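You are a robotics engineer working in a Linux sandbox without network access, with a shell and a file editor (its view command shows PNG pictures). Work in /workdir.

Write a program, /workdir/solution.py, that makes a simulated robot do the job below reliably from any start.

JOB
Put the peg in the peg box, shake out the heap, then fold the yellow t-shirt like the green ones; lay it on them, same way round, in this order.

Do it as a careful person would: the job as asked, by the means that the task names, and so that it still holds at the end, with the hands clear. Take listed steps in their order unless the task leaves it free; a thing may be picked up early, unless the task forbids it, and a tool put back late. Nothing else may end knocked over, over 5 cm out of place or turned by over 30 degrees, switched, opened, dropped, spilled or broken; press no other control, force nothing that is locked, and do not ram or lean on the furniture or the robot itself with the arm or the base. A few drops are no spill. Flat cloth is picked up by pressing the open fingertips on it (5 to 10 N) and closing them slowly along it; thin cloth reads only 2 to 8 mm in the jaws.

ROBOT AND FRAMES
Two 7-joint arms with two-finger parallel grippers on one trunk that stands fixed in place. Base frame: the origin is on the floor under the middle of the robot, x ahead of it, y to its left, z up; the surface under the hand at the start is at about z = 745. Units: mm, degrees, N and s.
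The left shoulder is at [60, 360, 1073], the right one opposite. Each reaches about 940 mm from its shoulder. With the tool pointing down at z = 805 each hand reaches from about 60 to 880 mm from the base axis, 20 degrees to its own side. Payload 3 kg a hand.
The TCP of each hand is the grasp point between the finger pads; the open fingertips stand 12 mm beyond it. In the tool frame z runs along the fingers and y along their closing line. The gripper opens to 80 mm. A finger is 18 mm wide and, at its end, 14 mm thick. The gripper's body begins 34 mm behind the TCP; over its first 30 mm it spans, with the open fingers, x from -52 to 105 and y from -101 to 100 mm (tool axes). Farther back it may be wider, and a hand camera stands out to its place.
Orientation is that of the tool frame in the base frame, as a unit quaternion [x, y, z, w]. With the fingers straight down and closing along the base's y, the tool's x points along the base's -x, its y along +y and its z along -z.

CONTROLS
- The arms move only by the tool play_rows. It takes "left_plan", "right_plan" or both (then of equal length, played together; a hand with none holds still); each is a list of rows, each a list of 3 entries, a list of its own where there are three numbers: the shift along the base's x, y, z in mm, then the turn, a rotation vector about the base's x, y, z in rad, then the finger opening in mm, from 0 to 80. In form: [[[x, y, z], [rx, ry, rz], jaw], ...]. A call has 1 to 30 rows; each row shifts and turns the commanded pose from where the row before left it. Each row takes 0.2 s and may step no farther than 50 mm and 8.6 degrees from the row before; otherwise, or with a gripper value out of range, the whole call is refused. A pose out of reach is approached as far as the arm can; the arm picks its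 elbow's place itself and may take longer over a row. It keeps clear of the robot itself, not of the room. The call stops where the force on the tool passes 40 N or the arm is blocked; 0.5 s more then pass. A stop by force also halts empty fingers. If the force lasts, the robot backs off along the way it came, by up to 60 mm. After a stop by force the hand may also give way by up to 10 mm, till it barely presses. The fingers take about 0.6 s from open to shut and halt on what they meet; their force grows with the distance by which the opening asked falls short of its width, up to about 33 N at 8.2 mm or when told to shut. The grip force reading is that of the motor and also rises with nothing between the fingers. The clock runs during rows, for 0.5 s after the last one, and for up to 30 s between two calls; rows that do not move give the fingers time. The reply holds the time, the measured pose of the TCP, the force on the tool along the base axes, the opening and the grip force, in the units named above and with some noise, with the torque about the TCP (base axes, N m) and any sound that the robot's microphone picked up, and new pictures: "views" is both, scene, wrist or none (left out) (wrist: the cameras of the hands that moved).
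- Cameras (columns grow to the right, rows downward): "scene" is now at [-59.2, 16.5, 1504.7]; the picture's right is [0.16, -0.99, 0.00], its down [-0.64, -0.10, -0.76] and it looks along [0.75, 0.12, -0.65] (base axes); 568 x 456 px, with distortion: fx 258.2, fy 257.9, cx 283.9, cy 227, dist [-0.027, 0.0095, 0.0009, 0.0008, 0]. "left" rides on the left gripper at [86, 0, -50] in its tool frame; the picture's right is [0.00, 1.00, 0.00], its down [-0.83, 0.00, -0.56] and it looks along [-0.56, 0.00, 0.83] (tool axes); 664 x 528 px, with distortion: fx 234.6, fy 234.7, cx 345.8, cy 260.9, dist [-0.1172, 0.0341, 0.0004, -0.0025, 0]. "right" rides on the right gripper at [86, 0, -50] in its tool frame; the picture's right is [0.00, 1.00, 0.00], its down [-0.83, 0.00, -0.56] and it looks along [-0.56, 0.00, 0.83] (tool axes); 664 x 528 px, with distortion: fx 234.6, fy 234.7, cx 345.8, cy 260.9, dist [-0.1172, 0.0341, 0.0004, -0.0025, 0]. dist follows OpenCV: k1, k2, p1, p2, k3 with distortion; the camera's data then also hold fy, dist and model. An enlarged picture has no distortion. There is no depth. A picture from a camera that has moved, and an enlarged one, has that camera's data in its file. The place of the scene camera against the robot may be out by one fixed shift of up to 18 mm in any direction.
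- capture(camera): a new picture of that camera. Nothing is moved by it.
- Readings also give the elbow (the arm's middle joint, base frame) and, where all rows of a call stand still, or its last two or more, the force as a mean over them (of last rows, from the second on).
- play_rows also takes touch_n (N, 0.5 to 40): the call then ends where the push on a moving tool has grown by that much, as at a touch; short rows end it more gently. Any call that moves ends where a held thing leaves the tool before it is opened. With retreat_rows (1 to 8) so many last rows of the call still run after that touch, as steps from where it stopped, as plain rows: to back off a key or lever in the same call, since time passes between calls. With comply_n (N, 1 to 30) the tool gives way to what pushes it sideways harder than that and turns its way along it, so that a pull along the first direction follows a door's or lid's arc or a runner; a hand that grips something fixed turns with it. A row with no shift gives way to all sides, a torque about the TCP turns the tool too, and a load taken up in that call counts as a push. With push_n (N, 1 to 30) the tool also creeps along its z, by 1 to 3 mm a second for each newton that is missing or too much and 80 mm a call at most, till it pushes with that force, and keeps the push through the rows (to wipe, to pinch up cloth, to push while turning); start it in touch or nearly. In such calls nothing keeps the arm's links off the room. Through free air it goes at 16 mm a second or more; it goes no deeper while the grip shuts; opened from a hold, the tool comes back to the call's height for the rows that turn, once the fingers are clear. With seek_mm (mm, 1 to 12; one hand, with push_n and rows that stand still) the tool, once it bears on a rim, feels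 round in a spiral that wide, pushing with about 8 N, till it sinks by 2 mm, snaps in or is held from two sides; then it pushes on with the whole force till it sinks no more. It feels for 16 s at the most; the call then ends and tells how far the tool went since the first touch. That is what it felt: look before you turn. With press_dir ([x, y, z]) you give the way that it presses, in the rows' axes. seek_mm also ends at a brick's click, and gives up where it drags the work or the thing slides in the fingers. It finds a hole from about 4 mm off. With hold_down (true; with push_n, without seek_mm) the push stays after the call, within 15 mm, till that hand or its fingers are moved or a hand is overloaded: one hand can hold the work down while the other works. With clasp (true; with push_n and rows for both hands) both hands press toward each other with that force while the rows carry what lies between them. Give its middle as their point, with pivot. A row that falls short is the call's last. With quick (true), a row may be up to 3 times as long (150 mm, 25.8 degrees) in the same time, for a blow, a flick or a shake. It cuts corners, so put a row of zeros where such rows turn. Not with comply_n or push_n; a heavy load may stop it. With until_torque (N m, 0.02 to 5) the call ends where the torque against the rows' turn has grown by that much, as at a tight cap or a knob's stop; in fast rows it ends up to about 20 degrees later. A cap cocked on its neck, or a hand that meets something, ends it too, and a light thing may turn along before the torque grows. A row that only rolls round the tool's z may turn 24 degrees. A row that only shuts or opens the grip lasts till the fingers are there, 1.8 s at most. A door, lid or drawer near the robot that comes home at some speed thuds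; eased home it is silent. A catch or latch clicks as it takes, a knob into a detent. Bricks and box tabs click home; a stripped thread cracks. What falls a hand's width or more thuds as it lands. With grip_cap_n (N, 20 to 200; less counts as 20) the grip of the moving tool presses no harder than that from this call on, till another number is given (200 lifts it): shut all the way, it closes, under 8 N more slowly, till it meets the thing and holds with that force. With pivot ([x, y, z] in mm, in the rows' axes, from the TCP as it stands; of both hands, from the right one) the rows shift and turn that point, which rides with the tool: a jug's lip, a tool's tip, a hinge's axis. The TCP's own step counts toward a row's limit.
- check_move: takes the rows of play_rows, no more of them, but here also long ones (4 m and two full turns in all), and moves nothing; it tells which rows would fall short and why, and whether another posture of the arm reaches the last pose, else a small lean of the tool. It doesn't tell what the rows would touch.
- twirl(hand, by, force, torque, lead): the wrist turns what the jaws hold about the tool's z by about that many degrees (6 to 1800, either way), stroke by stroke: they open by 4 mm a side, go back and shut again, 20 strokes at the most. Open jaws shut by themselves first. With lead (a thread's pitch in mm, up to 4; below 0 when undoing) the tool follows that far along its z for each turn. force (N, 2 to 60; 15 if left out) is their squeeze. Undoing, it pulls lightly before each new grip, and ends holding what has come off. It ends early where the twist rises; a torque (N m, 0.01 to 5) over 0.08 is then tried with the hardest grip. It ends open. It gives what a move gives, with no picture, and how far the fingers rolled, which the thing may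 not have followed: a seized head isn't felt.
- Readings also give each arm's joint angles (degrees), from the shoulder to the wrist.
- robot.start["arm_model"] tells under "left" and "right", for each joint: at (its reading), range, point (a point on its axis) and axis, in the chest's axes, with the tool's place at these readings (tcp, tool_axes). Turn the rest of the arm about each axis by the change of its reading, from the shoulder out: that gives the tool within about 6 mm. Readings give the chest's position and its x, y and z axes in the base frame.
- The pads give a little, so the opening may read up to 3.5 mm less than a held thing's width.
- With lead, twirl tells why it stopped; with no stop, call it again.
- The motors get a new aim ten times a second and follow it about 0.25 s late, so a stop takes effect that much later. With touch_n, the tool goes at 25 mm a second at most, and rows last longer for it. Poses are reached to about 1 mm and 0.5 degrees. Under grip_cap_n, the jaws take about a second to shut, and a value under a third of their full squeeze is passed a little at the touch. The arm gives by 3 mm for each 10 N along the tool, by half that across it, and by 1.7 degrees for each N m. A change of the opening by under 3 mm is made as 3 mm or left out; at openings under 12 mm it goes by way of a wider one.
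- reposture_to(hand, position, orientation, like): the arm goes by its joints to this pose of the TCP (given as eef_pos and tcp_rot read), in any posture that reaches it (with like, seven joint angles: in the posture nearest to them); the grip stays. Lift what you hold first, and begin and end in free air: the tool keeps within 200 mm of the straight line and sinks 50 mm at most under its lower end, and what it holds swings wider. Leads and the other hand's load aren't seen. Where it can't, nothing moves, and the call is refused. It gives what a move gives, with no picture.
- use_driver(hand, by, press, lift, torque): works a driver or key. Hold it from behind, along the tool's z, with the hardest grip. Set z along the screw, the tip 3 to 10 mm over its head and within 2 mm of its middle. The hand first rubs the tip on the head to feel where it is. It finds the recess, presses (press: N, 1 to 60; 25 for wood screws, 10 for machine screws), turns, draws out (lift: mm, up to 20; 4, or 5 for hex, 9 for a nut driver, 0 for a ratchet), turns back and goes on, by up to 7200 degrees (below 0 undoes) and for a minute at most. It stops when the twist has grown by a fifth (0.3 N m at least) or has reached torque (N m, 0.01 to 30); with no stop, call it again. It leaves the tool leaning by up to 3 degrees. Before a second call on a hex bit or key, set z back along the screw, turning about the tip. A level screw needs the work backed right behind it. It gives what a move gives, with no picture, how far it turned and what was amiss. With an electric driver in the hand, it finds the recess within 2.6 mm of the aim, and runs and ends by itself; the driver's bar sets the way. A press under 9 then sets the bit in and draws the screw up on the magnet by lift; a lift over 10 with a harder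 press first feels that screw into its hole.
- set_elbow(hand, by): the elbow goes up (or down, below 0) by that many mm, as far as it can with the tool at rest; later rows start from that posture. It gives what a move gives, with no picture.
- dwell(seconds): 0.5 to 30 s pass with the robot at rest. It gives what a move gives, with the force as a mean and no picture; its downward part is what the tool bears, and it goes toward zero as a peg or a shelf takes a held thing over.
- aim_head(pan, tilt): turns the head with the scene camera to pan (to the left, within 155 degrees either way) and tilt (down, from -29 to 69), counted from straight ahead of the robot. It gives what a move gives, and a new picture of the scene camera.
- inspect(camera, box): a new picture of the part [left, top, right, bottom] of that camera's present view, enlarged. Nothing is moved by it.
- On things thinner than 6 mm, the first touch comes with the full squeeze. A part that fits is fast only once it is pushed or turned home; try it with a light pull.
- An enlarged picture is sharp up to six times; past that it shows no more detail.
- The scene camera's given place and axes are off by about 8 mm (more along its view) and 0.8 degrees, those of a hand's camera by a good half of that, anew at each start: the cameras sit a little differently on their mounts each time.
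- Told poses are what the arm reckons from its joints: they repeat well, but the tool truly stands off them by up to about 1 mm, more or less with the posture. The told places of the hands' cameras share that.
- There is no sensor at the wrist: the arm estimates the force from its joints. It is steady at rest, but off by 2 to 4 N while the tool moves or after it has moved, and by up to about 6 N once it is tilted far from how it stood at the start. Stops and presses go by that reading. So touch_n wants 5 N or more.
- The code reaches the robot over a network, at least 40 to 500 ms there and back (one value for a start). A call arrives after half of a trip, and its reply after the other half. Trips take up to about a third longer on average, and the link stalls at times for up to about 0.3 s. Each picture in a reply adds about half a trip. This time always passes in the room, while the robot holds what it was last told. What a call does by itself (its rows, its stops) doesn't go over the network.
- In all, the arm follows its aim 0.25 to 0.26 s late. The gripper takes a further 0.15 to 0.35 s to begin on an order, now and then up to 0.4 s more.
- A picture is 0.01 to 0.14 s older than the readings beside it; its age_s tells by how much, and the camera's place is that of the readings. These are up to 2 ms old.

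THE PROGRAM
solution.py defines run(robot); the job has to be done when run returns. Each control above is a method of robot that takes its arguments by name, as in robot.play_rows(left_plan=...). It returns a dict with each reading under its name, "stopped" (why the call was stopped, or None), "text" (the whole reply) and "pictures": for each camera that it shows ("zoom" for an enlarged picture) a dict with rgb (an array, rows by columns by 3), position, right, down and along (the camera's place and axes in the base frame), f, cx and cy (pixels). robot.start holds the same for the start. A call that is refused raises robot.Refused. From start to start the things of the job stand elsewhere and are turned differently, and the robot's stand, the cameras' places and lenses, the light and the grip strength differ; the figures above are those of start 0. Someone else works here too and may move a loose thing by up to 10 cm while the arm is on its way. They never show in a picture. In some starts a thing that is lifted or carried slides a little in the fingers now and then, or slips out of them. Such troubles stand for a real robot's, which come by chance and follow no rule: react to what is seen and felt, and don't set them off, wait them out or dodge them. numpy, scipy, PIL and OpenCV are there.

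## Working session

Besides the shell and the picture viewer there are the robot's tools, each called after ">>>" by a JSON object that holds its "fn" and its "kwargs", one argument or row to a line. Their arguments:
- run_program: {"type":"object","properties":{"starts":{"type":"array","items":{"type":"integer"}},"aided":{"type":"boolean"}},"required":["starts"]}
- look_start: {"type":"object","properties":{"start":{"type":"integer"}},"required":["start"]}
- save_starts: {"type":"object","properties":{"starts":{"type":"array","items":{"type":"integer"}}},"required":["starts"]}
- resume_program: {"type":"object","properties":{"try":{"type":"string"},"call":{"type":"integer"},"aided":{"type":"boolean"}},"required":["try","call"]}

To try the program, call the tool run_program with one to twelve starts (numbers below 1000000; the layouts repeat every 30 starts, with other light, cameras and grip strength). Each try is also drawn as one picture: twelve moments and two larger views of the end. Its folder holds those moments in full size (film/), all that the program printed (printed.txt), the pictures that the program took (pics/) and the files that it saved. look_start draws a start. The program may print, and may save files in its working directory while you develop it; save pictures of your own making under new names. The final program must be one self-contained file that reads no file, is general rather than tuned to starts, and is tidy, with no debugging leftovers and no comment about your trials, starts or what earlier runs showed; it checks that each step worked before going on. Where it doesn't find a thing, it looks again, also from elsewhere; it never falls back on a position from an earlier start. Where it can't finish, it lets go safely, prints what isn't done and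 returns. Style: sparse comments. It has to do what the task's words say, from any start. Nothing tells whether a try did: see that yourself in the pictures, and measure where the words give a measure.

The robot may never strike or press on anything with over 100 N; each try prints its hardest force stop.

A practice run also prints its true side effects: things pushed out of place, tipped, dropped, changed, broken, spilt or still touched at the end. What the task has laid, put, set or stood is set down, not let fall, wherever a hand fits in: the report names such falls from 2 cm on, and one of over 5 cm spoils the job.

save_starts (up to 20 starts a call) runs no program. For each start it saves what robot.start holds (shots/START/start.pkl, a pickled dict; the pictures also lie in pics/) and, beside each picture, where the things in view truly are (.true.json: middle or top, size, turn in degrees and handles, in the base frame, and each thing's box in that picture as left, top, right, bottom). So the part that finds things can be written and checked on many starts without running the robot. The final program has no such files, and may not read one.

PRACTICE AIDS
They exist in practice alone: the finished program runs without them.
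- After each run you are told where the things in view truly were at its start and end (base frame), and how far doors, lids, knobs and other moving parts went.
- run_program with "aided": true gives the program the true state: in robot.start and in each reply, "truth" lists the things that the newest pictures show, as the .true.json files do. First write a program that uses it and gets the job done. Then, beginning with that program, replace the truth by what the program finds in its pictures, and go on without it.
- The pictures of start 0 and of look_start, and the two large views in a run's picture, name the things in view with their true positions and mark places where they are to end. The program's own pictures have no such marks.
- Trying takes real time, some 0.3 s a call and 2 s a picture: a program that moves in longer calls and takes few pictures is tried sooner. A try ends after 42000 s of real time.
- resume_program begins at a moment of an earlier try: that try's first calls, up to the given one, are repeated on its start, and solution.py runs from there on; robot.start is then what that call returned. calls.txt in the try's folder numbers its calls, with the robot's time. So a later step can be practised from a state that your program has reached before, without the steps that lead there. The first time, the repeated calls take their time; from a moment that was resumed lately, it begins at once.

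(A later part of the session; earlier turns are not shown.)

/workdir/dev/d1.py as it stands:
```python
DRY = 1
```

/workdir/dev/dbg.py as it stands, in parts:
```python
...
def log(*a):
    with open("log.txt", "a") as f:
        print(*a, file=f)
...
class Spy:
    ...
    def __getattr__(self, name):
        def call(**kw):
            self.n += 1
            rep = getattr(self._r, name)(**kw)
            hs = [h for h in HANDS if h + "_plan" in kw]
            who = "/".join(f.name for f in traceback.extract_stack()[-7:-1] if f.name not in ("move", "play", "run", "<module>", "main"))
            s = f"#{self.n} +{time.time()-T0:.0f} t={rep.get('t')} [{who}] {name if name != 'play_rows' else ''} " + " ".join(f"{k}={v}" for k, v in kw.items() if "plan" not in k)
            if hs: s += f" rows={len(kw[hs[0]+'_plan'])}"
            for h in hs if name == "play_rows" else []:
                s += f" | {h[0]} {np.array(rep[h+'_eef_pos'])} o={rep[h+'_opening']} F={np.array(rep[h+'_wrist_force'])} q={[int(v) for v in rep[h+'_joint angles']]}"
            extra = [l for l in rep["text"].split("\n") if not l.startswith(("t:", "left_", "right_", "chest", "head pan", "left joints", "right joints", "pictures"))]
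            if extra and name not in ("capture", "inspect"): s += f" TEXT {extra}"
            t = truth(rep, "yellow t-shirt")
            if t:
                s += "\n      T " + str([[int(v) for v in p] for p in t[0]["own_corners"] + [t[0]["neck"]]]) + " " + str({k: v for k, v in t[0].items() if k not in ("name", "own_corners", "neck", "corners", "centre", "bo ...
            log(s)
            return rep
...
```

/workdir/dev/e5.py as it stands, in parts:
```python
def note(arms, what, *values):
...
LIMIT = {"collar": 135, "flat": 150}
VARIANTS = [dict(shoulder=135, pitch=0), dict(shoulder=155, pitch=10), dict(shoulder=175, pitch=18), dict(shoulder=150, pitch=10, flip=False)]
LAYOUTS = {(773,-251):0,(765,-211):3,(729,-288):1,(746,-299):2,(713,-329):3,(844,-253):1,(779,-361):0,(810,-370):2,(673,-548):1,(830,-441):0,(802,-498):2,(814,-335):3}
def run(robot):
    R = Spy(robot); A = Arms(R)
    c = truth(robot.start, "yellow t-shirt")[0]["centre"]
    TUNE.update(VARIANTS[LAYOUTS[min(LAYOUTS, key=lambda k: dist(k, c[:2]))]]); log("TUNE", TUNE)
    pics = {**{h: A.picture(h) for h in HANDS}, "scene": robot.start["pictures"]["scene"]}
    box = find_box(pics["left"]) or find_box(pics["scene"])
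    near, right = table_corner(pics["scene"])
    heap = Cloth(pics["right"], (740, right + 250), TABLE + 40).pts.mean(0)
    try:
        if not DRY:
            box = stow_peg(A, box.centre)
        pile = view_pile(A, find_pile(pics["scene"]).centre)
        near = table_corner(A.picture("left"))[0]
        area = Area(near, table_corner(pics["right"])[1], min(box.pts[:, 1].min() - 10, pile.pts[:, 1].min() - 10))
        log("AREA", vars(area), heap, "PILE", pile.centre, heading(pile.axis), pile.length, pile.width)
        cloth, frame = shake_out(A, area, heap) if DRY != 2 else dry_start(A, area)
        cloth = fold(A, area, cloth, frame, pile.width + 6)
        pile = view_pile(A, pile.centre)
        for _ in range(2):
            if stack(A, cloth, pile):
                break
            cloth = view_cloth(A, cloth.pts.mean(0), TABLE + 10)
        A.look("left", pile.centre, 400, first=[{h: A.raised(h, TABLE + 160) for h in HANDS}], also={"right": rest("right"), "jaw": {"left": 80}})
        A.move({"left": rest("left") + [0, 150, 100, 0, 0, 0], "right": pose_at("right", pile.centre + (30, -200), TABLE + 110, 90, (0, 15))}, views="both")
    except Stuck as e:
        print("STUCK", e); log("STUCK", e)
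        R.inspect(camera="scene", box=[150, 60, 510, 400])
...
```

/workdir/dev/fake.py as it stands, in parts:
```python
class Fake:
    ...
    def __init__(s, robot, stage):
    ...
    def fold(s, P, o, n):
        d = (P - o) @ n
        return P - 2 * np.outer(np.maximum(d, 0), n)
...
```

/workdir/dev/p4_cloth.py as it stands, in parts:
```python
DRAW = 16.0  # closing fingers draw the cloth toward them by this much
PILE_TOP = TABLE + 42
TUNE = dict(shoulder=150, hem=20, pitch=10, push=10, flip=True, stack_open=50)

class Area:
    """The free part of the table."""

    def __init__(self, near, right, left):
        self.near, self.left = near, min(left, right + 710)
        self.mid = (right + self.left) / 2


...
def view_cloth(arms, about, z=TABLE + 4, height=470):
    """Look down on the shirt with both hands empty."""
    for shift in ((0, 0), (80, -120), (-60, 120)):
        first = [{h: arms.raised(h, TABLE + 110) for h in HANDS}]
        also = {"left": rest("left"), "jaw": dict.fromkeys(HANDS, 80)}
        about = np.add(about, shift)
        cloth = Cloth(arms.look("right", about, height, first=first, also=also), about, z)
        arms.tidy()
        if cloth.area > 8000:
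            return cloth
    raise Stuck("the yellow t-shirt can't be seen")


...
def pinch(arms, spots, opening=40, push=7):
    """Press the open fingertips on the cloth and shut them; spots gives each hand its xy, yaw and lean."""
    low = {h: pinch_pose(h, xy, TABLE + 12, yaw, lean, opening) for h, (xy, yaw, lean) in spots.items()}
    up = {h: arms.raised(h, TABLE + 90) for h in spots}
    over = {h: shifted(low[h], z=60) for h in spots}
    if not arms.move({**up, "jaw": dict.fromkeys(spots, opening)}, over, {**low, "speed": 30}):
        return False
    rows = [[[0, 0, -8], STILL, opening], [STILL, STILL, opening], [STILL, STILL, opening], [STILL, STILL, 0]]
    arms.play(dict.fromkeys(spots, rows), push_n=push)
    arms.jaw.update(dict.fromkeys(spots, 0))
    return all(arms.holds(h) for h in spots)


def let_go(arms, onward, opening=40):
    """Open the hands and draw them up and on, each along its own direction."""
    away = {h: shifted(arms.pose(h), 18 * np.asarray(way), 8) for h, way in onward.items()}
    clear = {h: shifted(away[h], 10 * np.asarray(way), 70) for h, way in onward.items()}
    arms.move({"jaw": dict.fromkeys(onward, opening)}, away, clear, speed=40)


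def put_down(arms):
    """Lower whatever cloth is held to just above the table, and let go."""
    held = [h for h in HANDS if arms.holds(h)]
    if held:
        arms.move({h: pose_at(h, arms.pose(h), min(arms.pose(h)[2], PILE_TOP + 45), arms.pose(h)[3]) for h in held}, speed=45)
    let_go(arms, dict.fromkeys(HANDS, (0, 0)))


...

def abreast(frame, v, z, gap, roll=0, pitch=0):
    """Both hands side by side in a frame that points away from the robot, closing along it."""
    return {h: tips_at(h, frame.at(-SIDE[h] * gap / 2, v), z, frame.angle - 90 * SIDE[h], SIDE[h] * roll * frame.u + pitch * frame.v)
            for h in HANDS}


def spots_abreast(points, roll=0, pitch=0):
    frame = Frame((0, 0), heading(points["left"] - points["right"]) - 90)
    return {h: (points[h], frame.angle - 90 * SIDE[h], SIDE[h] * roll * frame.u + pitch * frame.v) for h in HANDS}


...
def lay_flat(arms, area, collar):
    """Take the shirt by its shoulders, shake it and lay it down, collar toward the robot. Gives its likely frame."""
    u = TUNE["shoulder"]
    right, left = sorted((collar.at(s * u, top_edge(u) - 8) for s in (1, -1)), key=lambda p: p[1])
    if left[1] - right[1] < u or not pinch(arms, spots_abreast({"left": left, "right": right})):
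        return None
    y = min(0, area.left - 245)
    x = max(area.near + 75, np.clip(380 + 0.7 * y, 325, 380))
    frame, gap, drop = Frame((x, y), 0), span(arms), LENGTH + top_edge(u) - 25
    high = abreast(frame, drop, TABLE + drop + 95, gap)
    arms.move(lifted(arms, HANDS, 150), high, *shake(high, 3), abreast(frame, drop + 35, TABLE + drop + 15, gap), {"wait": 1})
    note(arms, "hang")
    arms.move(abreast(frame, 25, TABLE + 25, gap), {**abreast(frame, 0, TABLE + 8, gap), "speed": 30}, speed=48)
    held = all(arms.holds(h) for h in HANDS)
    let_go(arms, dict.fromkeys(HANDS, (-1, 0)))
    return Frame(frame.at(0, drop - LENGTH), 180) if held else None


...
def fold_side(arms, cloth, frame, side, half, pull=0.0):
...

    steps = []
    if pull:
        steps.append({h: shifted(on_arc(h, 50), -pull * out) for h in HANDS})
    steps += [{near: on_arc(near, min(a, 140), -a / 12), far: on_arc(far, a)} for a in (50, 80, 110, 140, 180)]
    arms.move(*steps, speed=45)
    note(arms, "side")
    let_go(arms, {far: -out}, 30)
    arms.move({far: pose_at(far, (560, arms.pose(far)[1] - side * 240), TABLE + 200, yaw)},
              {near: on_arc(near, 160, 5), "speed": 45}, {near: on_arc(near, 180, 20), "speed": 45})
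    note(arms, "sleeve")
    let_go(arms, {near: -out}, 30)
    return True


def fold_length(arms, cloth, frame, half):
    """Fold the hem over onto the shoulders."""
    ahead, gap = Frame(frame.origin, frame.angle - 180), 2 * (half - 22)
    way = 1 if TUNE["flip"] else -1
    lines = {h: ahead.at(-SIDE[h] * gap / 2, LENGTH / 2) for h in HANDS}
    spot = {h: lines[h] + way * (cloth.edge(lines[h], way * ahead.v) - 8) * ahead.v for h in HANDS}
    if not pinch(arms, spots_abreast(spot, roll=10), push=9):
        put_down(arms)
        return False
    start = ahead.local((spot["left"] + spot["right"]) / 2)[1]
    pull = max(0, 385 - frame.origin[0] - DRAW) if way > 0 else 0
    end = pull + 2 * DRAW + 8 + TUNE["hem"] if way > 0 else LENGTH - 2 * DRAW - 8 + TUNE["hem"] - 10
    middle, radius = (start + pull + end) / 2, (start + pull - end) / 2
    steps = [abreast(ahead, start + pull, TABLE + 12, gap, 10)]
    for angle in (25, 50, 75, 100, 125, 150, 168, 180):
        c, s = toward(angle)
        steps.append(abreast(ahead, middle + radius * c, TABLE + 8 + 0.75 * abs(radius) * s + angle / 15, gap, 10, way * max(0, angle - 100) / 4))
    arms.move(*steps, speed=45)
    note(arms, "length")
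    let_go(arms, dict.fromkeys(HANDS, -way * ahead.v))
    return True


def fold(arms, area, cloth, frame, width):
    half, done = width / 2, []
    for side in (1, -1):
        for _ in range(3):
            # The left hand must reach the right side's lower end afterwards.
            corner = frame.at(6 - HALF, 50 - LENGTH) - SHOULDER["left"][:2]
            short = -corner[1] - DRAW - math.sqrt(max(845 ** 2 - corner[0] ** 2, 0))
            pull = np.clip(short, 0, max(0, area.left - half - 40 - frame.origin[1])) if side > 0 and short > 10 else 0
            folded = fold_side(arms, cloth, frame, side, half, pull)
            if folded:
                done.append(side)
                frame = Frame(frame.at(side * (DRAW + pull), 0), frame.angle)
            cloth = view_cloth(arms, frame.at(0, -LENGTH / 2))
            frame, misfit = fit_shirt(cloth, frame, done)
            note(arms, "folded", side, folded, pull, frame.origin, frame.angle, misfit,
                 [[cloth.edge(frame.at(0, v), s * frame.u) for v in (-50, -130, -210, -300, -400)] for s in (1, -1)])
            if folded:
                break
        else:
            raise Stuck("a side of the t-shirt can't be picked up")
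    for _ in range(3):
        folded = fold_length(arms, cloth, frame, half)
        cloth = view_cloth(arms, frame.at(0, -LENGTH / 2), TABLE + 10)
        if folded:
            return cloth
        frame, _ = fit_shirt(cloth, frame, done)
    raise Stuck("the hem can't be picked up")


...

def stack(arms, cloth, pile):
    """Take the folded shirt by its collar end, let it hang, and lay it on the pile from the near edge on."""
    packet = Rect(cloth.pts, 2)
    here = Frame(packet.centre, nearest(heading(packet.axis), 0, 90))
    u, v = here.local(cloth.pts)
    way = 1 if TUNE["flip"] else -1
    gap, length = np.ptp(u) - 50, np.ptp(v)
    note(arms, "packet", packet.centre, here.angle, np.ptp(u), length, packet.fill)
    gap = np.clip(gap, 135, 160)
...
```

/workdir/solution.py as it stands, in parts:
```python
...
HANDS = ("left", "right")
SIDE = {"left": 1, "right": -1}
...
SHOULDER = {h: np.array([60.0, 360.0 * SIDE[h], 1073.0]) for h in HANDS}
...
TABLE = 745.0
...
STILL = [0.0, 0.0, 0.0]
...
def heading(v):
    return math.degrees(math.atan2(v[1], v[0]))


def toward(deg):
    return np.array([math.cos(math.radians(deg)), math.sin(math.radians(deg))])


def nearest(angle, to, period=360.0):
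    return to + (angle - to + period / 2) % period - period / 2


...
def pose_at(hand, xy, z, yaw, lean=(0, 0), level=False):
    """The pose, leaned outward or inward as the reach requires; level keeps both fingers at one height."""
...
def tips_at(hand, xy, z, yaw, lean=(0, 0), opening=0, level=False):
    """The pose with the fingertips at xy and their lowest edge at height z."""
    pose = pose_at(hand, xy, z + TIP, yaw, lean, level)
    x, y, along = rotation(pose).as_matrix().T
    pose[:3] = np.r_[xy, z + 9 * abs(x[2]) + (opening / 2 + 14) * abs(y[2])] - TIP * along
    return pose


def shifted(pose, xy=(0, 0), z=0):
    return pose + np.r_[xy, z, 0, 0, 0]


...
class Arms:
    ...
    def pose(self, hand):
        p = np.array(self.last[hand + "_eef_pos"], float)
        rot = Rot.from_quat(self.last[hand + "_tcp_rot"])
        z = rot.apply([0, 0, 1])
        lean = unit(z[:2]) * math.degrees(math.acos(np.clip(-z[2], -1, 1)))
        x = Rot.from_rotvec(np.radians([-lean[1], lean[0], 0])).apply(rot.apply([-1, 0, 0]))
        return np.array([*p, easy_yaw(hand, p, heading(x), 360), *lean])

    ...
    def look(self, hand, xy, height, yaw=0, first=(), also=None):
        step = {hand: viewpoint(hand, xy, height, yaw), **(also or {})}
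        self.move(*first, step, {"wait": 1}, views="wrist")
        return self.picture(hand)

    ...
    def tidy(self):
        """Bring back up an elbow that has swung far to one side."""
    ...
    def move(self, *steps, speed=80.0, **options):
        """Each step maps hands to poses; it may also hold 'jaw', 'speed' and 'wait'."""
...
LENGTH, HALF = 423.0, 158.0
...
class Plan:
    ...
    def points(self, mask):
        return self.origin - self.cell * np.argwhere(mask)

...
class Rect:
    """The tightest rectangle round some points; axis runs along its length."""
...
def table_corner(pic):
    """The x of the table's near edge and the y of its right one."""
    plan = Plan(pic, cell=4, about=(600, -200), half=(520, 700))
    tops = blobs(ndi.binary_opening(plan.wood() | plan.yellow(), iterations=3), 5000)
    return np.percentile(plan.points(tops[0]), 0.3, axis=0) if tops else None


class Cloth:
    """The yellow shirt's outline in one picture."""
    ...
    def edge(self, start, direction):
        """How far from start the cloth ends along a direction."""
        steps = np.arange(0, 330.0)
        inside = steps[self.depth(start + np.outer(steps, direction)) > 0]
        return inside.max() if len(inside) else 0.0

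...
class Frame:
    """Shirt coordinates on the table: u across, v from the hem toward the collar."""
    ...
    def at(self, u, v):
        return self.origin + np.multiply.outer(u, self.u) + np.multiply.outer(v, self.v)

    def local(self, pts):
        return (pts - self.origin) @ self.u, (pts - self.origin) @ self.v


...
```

```bash
cd /workdir; grep -h "passed its limit" runs/008_*/log.txt | sed 's/(the readings are from after the stop)//; s/stops so far[^,]*, the hardest at [0-9]* N//' | tr -s ' ' | cut -c1-620; echo; grep -h "push_n" runs/008_*/log.txt | grep -v passed | tr -s ' '| sed 's/TEXT.*//; s/q=\[[^]]*\]//g' | cut -c1-200; echo; grep -h "push_n" runs/00[1-6]_*/log.txt runs/00[1-6]_*/printed.txt 2>/dev/null | tr -s ' ' | sed 's/q=\[[^]]*\]//g'| cut -c1-260 | head -30
```

```text
#11 +109 t=25.1 [fold/fold_side/pinch] push_n=7 rows=4 | l [404. 215. 757.] o=3.0 F=[-2. -0. 0.] q=[15, 19, 2, 156, -20, 3, 38] | r [678. 150. 762.] o=3.0 F=[-1. -1. 2.] q=[45, 69, -7, 55, 0, 47, 41] TEXT ['', 'stopped in row 3 (left hand): the force on the tool passed its limit at 45 N ; the commanded pose is now the measured one']
#29 +229 t=68.5 [fold/fold_length/pinch] push_n=9 rows=4 | l [720. 74. 758.] o=3.0 F=[ 0. 2. -1.] q=[-6, 62, 36, 83, -32, 42, -53] | r [720. -75. 761.] o=3.0 F=[ 0. -0. 2.] q=[6, 55, 18, 85, -9, 38, -66] TEXT ['', 'stopped in row 3 (left hand): the force on the tool passed its limit at 40 N ; the commanded pose is now the measured one']
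#43 +375 t=105.1 [stack/pinch] push_n=10 rows=4 | l [410. 74. 759.] o=3.0 F=[-1. 1. 1.] q=[21, 26, 17, 146, 14, 2, -68] | r [409. -69. 759.] o=3.0 F=[ 2. -2. 2.] q=[31, 25, 11, 144, 33, 4, -81] TEXT ['', 'stopped in row 4 (left hand): the force on the tool passed its limit at 47 N ; the commanded pose is now the measured one']
#3 +35 t=7.9 [dry_start/lay_flat/pinch] push_n=7 rows=4 | l [441. 132. 757.] o=3.0 F=[1. 2. 0.] q=[26, 24, 2, 145, -6, 10, -34] | r [ 541. -149. 757.] o=3.0 F=[-1. 2. -0.] q=[18, 31, 4, 129, -6, 19, -82] TEXT ['', 'stopped in row 4 (right hand): the force on the tool passed its limit at 46 N ; the commanded pose is now the measured one']
#3 +36 t=8.2 [dry_start/lay_flat/pinch] push_n=7 rows=4 | l [439. -82. 758.] o=3.0 F=[-2. 0. -1.] q=[33, 38, 14, 117, -19, 26, -7] | r [ 529. -335. 761.] o=3.0 F=[ 0. -1. 1.] q=[5, 25, -1, 140, 1, 13, -108] TEXT ['', 'stopped in row 4 (left hand): the force on the tool passed its limit at 46 N ; the commanded pose is now the measured one']
#11 +118 t=27.1 [fold/fold_side/pinch] push_n=7 rows=4 | l [458. 66. 757.] o=3.0 F=[-1. 1. -3.] q=[21, 29, 11, 135, -19, 17, 50] | r [732. 2. 758.] o=3.0 F=[-2. -0. 2.] q=[27, 64, 2, 62, -2, 52, 29] TEXT ['', 'stopped in row 3 (left hand): the force on the tool passed its limit at 40 N ; the commanded pose is now the measured one']
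#36 +300 t=93.9 [stack/pinch] push_n=10 rows=4 | l [402. 33. 759.] o=3.0 F=[-3. 0. -1.] q=[24, 27, 16, 143, 1, 3, -53] | r [ 402. -107. 759.] o=3.0 F=[ 1. 1. -1.] q=[23, 23, 16, 149, 35, 2, -87] TEXT ['', 'stopped in row 3 (left hand): the force on the tool passed its limit at 40 N ; the commanded pose is now the measured one']
#3 +34 t=7.8 [dry_start/lay_flat/pinch] push_n=7 rows=4 | l [444. -89. 758.] o=3.0 F=[0. 0. 0.] q=[35, 38, 12, 115, -17, 27, -8] | r [ 564. -417. 757.] o=3.0 F=[-4. 2. -1.] q=[2, 29, -6, 133, 11, 17, -124] TEXT ['', 'stopped in row 4 (right hand): the force on the tool passed its limit at 41 N ; the commanded pose is now the measured one']
#11 +104 t=24.7 [fold/fold_side/pinch] push_n=7 rows=4 | l [396. 19. 758.] o=3.0 F=[1. 0. 1.] q=[28, 28, 13, 137, -24, 16, 64] | r [670. -46. 757.] o=3.0 F=[ 0. 0. -2.] q=[26, 50, 0, 91, 0, 38, 27] TEXT ['', 'stopped in row 4 (right hand): the force on the tool passed its limit at 40 N ; the commanded pose is now the measured one']
#22 +185 t=52.9 [fold/fold_side/pinch] push_n=7 rows=4 | l [ 668. -221. 760.] o=3.0 F=[0. 0. 0.] q=[53, 76, -14, 48, -15, 37, 63] | r [ 396. -287. 758.] o=3.0 F=[-1. 1. 1.] q=[13, 17, 0, 162, 7, 0, 6] TEXT ['', 'stopped in row 4 (right hand): the force on the tool passed its limit at 81 N ; the commanded pose is now the measured one']
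#30 +233 t=71.2 [fold/fold_length] rows=16 | l [724. -10. 764.] o=3.0 F=[ 1. 2. -0.] q=[17, 61, 15, 72, -7, 42, -60] | r [ 721. -159. 758.] o=3.0 F=[-3. 1. 1.] q=[6, 50, 10, 92, 3, 35, -79] TEXT ['', 'stopped in row 2 (right hand): the force on the tool passed its limit at 67 N ; the commanded pose is now the measured one']
#3 +60 t=9.1 [dry_start/lay_flat/pinch] push_n=7 rows=4 | l [ 440. -164. 757.] o=3.0 F=[-0. 0. -2.] q=[46, 44, 7, 102, -9, 33, -10] | r [ 546. -454. 757.] o=3.0 F=[-0. -0. 1.] q=[-9, 28, -1, 135, 2, 15, -122] TEXT ['', 'stopped in row 4 (left hand): the force on the tool passed its limit at 40 N ; the commanded pose is now the measured one']
#11 +146 t=30.2 [fold/fold_side/pinch] push_n=7 rows=4 | l [353. -32. 758.] o=3.0 F=[ 0. 1. -0.] q=[43, 28, 7, 136, -13, 16, 63] | r [624. -98. 757.] o=3.0 F=[-2. 0. 0.] q=[10, 42, 13, 108, -18, 31, 36] TEXT ['', 'stopped in row 4 (left hand): the force on the tool passed its limit at 48 N ; the commanded pose is now the measured one']
#25 +247 t=71.9 [fold/fold_length/pinch] push_n=9 rows=4 | l [670. -65. 764.] o=3.0 F=[ 1. 3. -0.] q=[31, 56, 3, 78, 5, 40, -61] | r [ 666. -213. 759.] o=3.0 F=[-1. -0. 1.] q=[10, 41, 2, 109, 16, 28, -91] TEXT ['', 'stopped in row 4 (right hand): the force on the tool passed its limit at 40 N ; the commanded pose is now the measured one']

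#3 +37 t=8.2 [dry_start/lay_flat/pinch] push_n=7 rows=4 | l [439. 139. 757.] o=3.0 F=[-2. 2. 5.]  | r [ 546. -152. 757.] o=3.0 F=[-3. -1. 8.] 
#22 +190 t=52.6 [fold/fold_side/pinch] push_n=7 rows=4 | l [ 679. -138. 758.] o=3.0 F=[-2. 0. 7.]  | r [ 406. -199. 758.] o=3.0 F=[-3. -1. 9.]  
#37 +289 t=90.3 [stack/pinch] push_n=10 rows=4 | l [409. 69. 760.] o=3.0 F=[-1. 3. 3.]  | r [410. -70. 761.] o=3.0 F=[-2. -0. 1.]  
#3 +37 t=8.2 [dry_start/lay_flat/pinch] push_n=7 rows=4 | l [437. 70. 757.] o=3.0 F=[-2. 2. 5.]  | r [ 530. -184. 760.] o=3.0 F=[ 0. -2. 0.] 
#11 +113 t=25.8 [fold/fold_side/pinch] push_n=7 rows=4 | l [414. 216. 758.] o=3.0 F=[1. 0. 2.]  | r [687. 154. 759.] o=3.0 F=[2. 2. 4.] 
#22 +203 t=53.2 [fold/fold_side/pinch] push_n=7 rows=4 | l [ 691. -133. 758.] o=3.0 F=[-2. -0. 4.]  | r [ 416. -199. 757.] o=3.0 F=[-1. -2. 6.]  
#34 +268 t=79.6 [fold/fold_length/pinch] push_n=9 rows=4 | l [729. 76. 758.] o=3.0 F=[-3. 2. 8.]  | r [730. -71. 759.] o=3.0 F=[ 2. -1. 2.]  
#11 +111 t=26.5 [fold/fold_side/pinch] push_n=7 rows=4 | l [409. 214. 757.] o=3.0 F=[-1. 1. 5.]  | r [679. 150. 761.] o=3.0 F=[-1. 1. 2.]  
#22 +221 t=53.6 [fold/fold_side/pinch] push_n=7 rows=4 | l [ 682. -135. 759.] o=3.0 F=[-1. 1. 7.]  | r [ 407. -198. 757.] o=3.0 F=[-2. 2. 6.]  
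#29 +336 t=71.1 [fold/fold_length/pinch] push_n=9 rows=4 | l [325. 74. 759.] o=3.0 F=[1. 1. 1.]  | r [326. -75. 758.] o=3.0 F=[-6. -0. 10.]  
#37 +559 t=90.7 [stack/pinch] push_n=10 rows=4 | l [716. 69. 760.] o=3.0 F=[-0. 2. 4.]  | r [717. -70. 764.] o=3.0 F=[-2. 1. 10.]  
#21 +192 t=53.1 [fold/fold_side/pinch] push_n=7 rows=4 | l [ 733. -172. 760.] o=3.0 F=[-1. 6. 6.]  | r [ 458. -238. 757.] o=3.0 F=[-1. 0. 6.]  
#28 +236 t=71.8 [fold/fold_length/pinch] push_n=9 rows=4 | l [774. 35. 758.] o=3.0 F=[-9. 6. 10.]  | r [ 775. -111. 759.] o=3.0 F=[-4. -2. 9.]  
#29 +230 t=70.2 [fold/fold_length/pinch] push_n=9 rows=4 | l [715. -12. 765.] o=3.0 F=[0. 1. 8.]  | r [ 714. -159. 759.] o=3.0 F=[-5. 1. 6.]  
#36 +276 t=86.4 [stack/pinch] push_n=10 rows=4 | l [406. -17. 765.] o=3.0 F=[-1. 1. 0.]  | r [ 406. -155. 764.] o=3.0 F=[-1. 4. -3.]  
#18 +199 t=51.8 [fold/fold_side/pinch] push_n=7 rows=4 | l [ 625. -275. 760.] o=3.0 F=[-2. 6. 4.]  | r [ 352. -339. 757.] o=3.0 F=[-1. -2. 5.]  
#34 +333 t=102.2 [stack/pinch] push_n=10 rows=4 | l [403. -70. 760.] o=3.0 F=[ 2. 0. -2.]  | r [ 399. -210. 762.] o=3.0 F=[-2. -0. 0.]  

#6 +1433 t=23.4 play_rows views=wrist push_n=7 rows=4 | l [578.9, -56.7, 757.9] o=4.5 F=[0.9, 0.0, 8.1] 
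#11 +2153 t=42.0 play_rows views=wrist push_n=7 rows=4 | r [727.7, -35.1, 758.6] o=3.8 F=[-1.0, -0.1, 7.0] 
#21 +2920 t=61.2 play_rows views=wrist push_n=7 rows=4 | r [328.7, -259.2, 787.5] o=0.0 F=[-0.7, -1.0, 2.6] 
#2 +315 t=8.7 play_rows views=wrist push_n=7 rows=10 | r [839.9, -324.0, 759.7] o=4.7 F=[0.8, -0.3, 6.6] 
#7 +1416 t=25.5 play_rows views=wrist push_n=7 rows=10 | l [575.3, 71.8, 759.3] o=3.1 F=[0.9, -0.3, 7.3] 
#16 +2169 t=48.0 play_rows views=wrist push_n=7 rows=4 | l [360.7, 168.0, 759.5] o=3.4 F=[2.0, -0.7, 5.4] 
#20 +2362 t=56.9 play_rows views=wrist push_n=7 rows=4 | r [339.2, -293.0, 788.2] o=0.0 F=[0.8, -0.9, 0.8] 
#24 +2541 t=63.0 play_rows views=wrist push_n=7 rows=4 | l [580.7, 61.4, 759.4] o=0.0 F=[-2.1, 0.3, 6.3] 
#28 +2650 t=70.7 play_rows views=wrist push_n=7 rows=4 | r [339.5, -288.2, 792.6] o=0.0 F=[0.0, -1.1, 0.7] 
#2 +165 t=6.2 play_rows views=wrist push_n=7 rows=4 | r [782.7, -370.6, 760.8] o=4.0 F=[-1.1, 0.5, 8.5] 
#7 +1103 t=21.4 play_rows views=wrist push_n=7 rows=4 | l [591.4, 64.9, 760.6] o=2.9 F=[2.4, 0.9, 6.7] 
#16 +1773 t=39.4 play_rows views=wrist push_n=7 rows=4 | l [339.0, 184.5, 820.8] o=0.0 F=[0.4, 1.6, 0.9]  | r [339.0, -294.4, 793.4] o=0.0 F=[0.1, -0.1, 3.1] 
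#2 +557 t=12.0 play_rows views=wrist push_n=7 rows=10 | r [801.9, -302.4, 759.9] o=7.0 F=[-0.2, 2.5, 6.6] 
#7 +1574 t=28.6 play_rows views=wrist push_n=7 rows=10 | l [573.5, 124.2, 759.3] o=3.0 F=[0.8, 0.1, 5.8] 
#17 +2586 t=58.1 play_rows views=wrist push_n=7 rows=10 | l [675.3, 205.6, 759.6] o=1.8 F=[-1.1, 1.4, 6.7]  | r [429.5, 119.2, 759.1] o=6.0 F=[-1.1, -1.2, 7.6] 
#23 +2856 t=72.6 play_rows views=wrist push_n=7 rows=10 | l [449.0, -128.4, 817.6] o=0.0 F=[-1.3, 0.6, 2.6]  | r [660.3, -229.8, 798.6] o=0.0 F=[-1.2, 1.9, 0.0] 
#2 +175 t=6.0 play_rows views=wrist push_n=7 rows=4 | r [757.9, -418.3, 760.1] o=4.5 F=[0.9, 0.5, 6.7] 
#7 +1428 t=24.4 play_rows views=wrist push_n=7 rows=4 | l [560.2, 26.6, 761.5] o=4.5 F=[-2.7, -1.3, 7.3] 
#19 +2585 t=47.0 play_rows views=wrist push_n=7 rows=4 | l [340.1, 90.0, 765.0] o=2.4 F=[0.5, -1.2, 6.3] 
#23 +2859 t=54.2 play_rows views=wrist push_n=7 rows=4 | r [334.3, -328.3, 786.2] o=0.0 F=[1.6, 2.2, 0.0] 
#6 +1423 t=20.9 play_rows views=wrist push_n=7 rows=4 | l [542.4, -117.6, 759.8] o=3.9 F=[-0.1, 0.2, 8.2] 
#11 +2164 t=39.3 play_rows views=wrist push_n=7 rows=4 | r [740.6, -119.9, 759.3] o=4.2 F=[-1.6, -2.7, 5.4] 
#21 +3124 t=64.8 play_rows views=wrist push_n=7 rows=4 | r [592.5, -208.6, 759.6] o=3.9 F=[-0.4, -0.5, 6.6] 
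#6 +1135 t=20.0 play_rows views=wrist push_n=7 rows=4 | l [507.5, -148.2, 760.3] o=2.7 F=[-2.5, -0.2, 8.0] 
#11 +1907 t=36.2 play_rows views=wrist push_n=7 rows=4 | r [693.7, -233.8, 758.7] o=3.0 F=[-0.8, -0.5, 6.3] 
#21 +2959 t=64.9 play_rows views=wrist push_n=7 rows=4 | r [601.5, -289.2, 758.9] o=3.9 F=[0.3, -2.9, 7.0] 
#6 +1682 t=22.5 play_rows views=wrist push_n=7 rows=4 | l [457.8, -100.3, 759.7] o=4.6 F=[0.1, 1.1, 7.3] 
#11 +2547 t=41.3 play_rows views=wrist push_n=7 rows=4 | r [623.0, -52.2, 759.9] o=3.4 F=[0.5, 0.5, 7.8] 
#21 +3508 t=72.6 play_rows views=wrist push_n=7 rows=4 | r [518.1, -32.4, 761.5] o=3.8 F=[-0.6, -1.4, 7.2] 
#6 +1345 t=16.8 play_rows views=wrist push_n=7 rows=4 | l [473.3, -245.3, 828.9] o=0.0 F=[0.1, 2.2, 2.0] 
```

View /workdir/runs/008_start9/film.png

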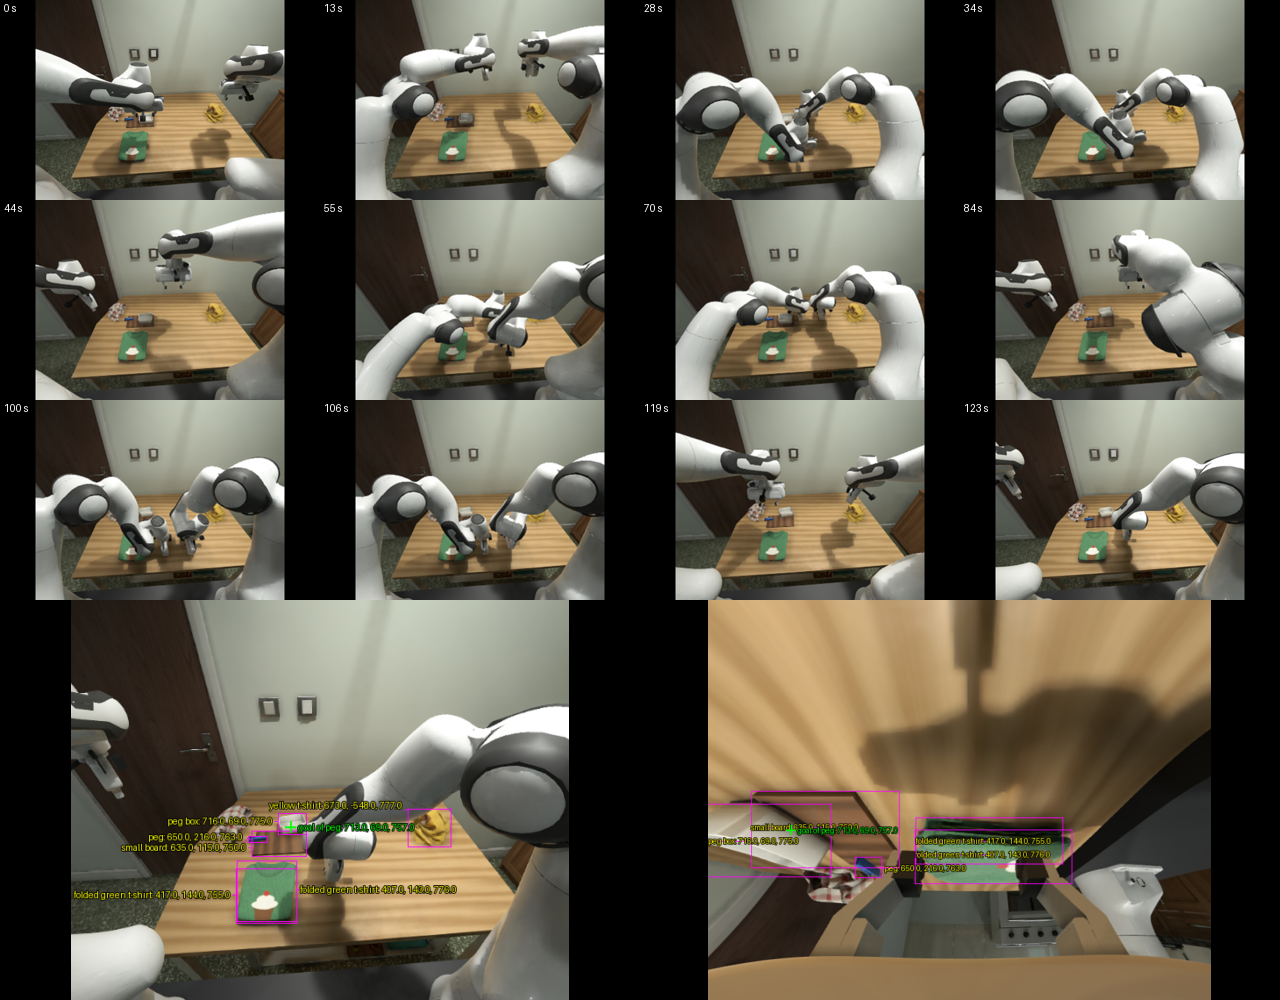

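```bash
cd /workdir; python3 - <<'E'
p='dev/p4_cloth.py'; s=open(p).read()
def rep(a,b,n=1):
    global s
    assert s.count(a)>=1,a
    s=s.replace(a,b)
rep('TUNE = dict(shoulder=150, hem=20, pitch=10, push=10, flip=True, stack_open=50)','TUNE = dict(shoulder=150, hem=20, pitch=10, push=10, flip=True, stack_open=50, crease=False)')
rep('''    def __init__(self, near, right, left):
        self.near, self.left = near, min(left, right + 710)
        self.mid = (right + self.left) / 2
''','''    def __init__(self, near, right, box, pile):
        self.near, self.box = near, box
        self.left = min(box.pts[:, 1].min() - 10, pile.pts[:, 1].min() - 10, right + 710)
        self.mid = (right + self.left) / 2

    def roll(self, xy):
        """The lean that lifts the left hand's camera over the peg box when its fingertips are at xy."""
        return float(np.interp(np.linalg.norm(self.box.pts - xy - (0, 90), axis=1).min(), [55, 110], [9, 0]))
''')
rep('''    rows = [[[0, 0, -8], STILL, opening], [STILL, STILL, opening], [STILL, STILL, opening], [STILL, STILL, 0]]''',
    '''    rows = [[[0, 0, -7], STILL, opening]] + [[STILL, STILL, opening]] * 3 + [[STILL, STILL, 0]]''')
rep('''def abreast(frame, v, z, gap, roll=0, pitch=0):
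    """Both hands side by side in a frame that points away from the robot, closing along it."""
    return {h: tips_at(h, frame.at(-SIDE[h] * gap / 2, v), z, frame.angle - 90 * SIDE[h], SIDE[h] * roll * frame.u + pitch * frame.v)
            for h in HANDS}


def spots_abreast(points, roll=0, pitch=0):
    frame = Frame((0, 0), heading(points["left"] - points["right"]) - 90)
    return {h: (points[h], frame.angle - 90 * SIDE[h], SIDE[h] * roll * frame.u + pitch * frame.v) for h in HANDS}
''','''def spots_abreast(points, pitch=0, area=None):
    """Both hands side by side, closing across the line between them; pitch leans their tips away from the robot."""
    frame = Frame((0, 0), heading(points["left"] - points["right"]) - 90)
    spots = {}
    for hand, xy in points.items():
        across, ahead = frame.local(xy - SHOULDER[hand][:2])
        # Close to its shoulder a hand leans well only within its arm's plane.
        roll = 0.8 * max(pitch, 0) * np.clip(across / ahead, -1, 1) - (area.roll(points["left"]) if area else 0)
        spots[hand] = xy, frame.angle - 90 * SIDE[hand], roll * frame.u + pitch * frame.v
    return spots


def abreast(frame, v, z, gap, pitch=0, area=None):
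    spots = spots_abreast({h: frame.at(-SIDE[h] * gap / 2, v) for h in HANDS}, pitch, area)
    return {h: tips_at(h, xy, z, yaw, lean) for h, (xy, yaw, lean) in spots.items()}
''')
rep('''    arms.move({far: pose_at(far, (560, arms.pose(far)[1] - side * 240), TABLE + 200, yaw)},''',
    '''    arms.move({far: pose_at(far, (540, arms.pose(far)[1] - side * 400), TABLE + 240, yaw), "speed": 110},''')
rep("math.sqrt(max(845 ** 2","math.sqrt(max(855 ** 2")
rep('''    if not pinch(arms, spots_abreast({"left": left, "right": right})):''' if False else 'spots_abreast({"left": left, "right": right})','spots_abreast({"left": left, "right": right}, 0, area)')
i=s.index('def fold_length'); j=s.index('def fold(arms')
s=s[:i]+'''def fold_length(arms, area, cloth, frame, half):
    """Fold the hem over onto the shoulders."""
    ahead, gap = Frame(frame.origin, frame.angle - 180), 2 * (half - 22)
    way = 1 if TUNE["flip"] else -1
    lines = {h: ahead.at(-SIDE[h] * gap / 2, LENGTH / 2) for h in HANDS}
    spot = {h: lines[h] + way * (cloth.edge(lines[h], way * ahead.v) - 8) * ahead.v for h in HANDS}
    if not pinch(arms, spots_abreast(spot, 0, area), push=9):
        put_down(arms)
        return False
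    start = ahead.local((spot["left"] + spot["right"]) / 2)[1]
    pull = max(0, 385 - frame.origin[0] - DRAW) if way > 0 else 0
    end = pull + 2 * DRAW + 8 + TUNE["hem"] if way > 0 else LENGTH - 2 * DRAW - 8 + TUNE["hem"] - 10
    middle, radius = (start + pull + end) / 2, (start + pull - end) / 2
    steps = [abreast(ahead, start, TABLE + 14, gap, 0, area), abreast(ahead, start + pull, TABLE + 22, gap, 0, area)]
    for angle in (25, 50, 75, 100, 125, 150, 168, 180):
        c, s = toward(angle)
        steps.append(abreast(ahead, middle + radius * c, TABLE + 8 + 0.75 * abs(radius) * s + angle / 15, gap, way * max(0, angle - 100) / 6, area))
    arms.move(*steps, speed=45)
    note(arms, "length")
    let_go(arms, dict.fromkeys(HANDS, -way * ahead.v))
    return True


'''+s[j:]
rep("folded = fold_length(arms, cloth, frame, half)","folded = fold_length(arms, area, cloth, frame, half)")
i=s.index('def stack(')
s=s[:i]+'''def stack(arms, area, cloth, pile):
    """Take the folded shirt by one end, let it hang, and lay it on the pile from its other end on."""
    packet = Rect(cloth.pts, 2)
    here = Frame(packet.centre, nearest(heading(packet.axis), 0, 90))
    u, v = here.local(cloth.pts)
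    lay = -1 if TUNE["crease"] else 1
    way = lay * (1 if TUNE["flip"] else -1)
    gap, length = np.ptp(u) - 50, np.ptp(v)
    note(arms, "packet", packet.centre, here.angle, np.ptp(u), length, packet.fill)
    gap = np.clip(gap, 142, 160)
    lines = {h: here.at(-SIDE[h] * gap / 2, 0) for h in HANDS}
    opening = TUNE["stack_open"]
    spot = {h: lines[h] - way * (cloth.edge(lines[h], -way * here.v) - opening / 2 + 10) * here.v for h in HANDS}
    if not pinch(arms, spots_abreast(spot, way * TUNE["pitch"], area), opening, TUNE["push"]):
        put_down(arms)
        return False
    note(arms, "grip")
    grip = here.local((spot["left"] + spot["right"]) / 2)[1]
    drop = length - opening + 15
    there = Frame(pile.centre, heading(pile.axis))
    end = lay * (drop - length / 2)
    arms.move(abreast(here, grip + way * 20, TABLE + 90, gap, 0, area), abreast(here, grip + way * 110, TABLE + drop + 10, gap),
              abreast(here, grip + way * 130, PILE_TOP + drop + 60, gap), speed=45)
    note(arms, "lifted")
    pitch = -18 if lay > 0 else 0
    steps = [abreast(there, end - lay * (drop + 10), PILE_TOP + drop + 50, gap, pitch), {"wait": 1}]
    for back, up in ((1.05, 1.0), (0.75, 0.85), (0.45, 0.6), (0.2, 0.3), (0.07, 0.1), (0, 0)):
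        steps.append(abreast(there, end - lay * back * drop, PILE_TOP + 12 + up * drop, gap, pitch))
    arms.move(*steps, speed=45)
    note(arms, "laid")
    let_go(arms, dict.fromkeys(HANDS, lay * there.v), 50)
    return True
'''
rep('''        cloth = Cloth(arms.look("right", about, height, first=first, also=also), about, z)
        arms.tidy()
        if cloth.area > 8000:''','''        cloth = Cloth(arms.look("right", about, height, first=first, also=also), about, z)
        arrived = arms.arrived
        if not arrived:
            arms.move({h: shifted(arms.pose(h), (0, 80 * SIDE[h]), 30) for h in HANDS})
        arms.tidy()
        if arrived and cloth.area > 8000:''')
open(p,'w').write(s)
p='dev/e5.py'; s=open(p).read()
rep('''Area(near, table_corner(pics["right"])[1], min(box.pts[:, 1].min() - 10, pile.pts[:, 1].min() - 10))''','''Area(near, table_corner(pics["right"])[1], box, pile)''')
rep('log("AREA", vars(area),','log("AREA", area.near, area.left, area.mid,')
rep("if stack(A, cloth, pile)","if stack(A, area, cloth, pile)")
rep('VARIANTS = [dict(shoulder=135, pitch=0), dict(shoulder=155, pitch=10), dict(shoulder=175, pitch=18), dict(shoulder=150, pitch=10, flip=False)]',
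    'VARIANTS = [dict(shoulder=135, pitch=8, crease=True), dict(shoulder=155, pitch=10), dict(shoulder=175, pitch=0, crease=True), dict(shoulder=150, pitch=10, flip=False)]')
open(p,'w').write(s)
p='dev/dbg.py'; s=open(p).read()
rep('"right joints", "pictures"))]','"right joints", "pictures", "stops so far")) and l]')
open(p,'w').write(s)
E
sh dev/mk.sh dev/p4_cloth.py dev/dbg.py dev/e5.py dev/fake.py dev/d1.py; cd out; for k in 9 0 14 1 27 5; do rm -f log.txt; python3 ../dev/mock.py $k; grep -A1 REACH log.txt | cut -c1-150 | grep -v "^--" | head -8; done; cd ..; sh dev/mk.sh dev/p4_cloth.py dev/dbg.py dev/e5.py; tail -3 solution.py
```

```text
END 9 127.4
END 0 126.6
   REACH right [541. 405. 826.] 712
#55 +4 t=120.6 [stack/let_go]   rows=4 | l [533. 557. 893.] o=50.0 F=[0. 0. 0.] q=[4, 0, 0, 112, 0, 67, 4] | r [551. 407. 896.] o=50.0 F=[0. 0. 0.] q=
END 14 125.2
END 1 124.4
END 27 125.2
END 5 125.8
        print("STUCK", e); log("STUCK", e)
        R.inspect(camera="scene", box=[150, 60, 510, 400])
DRY = 0
```

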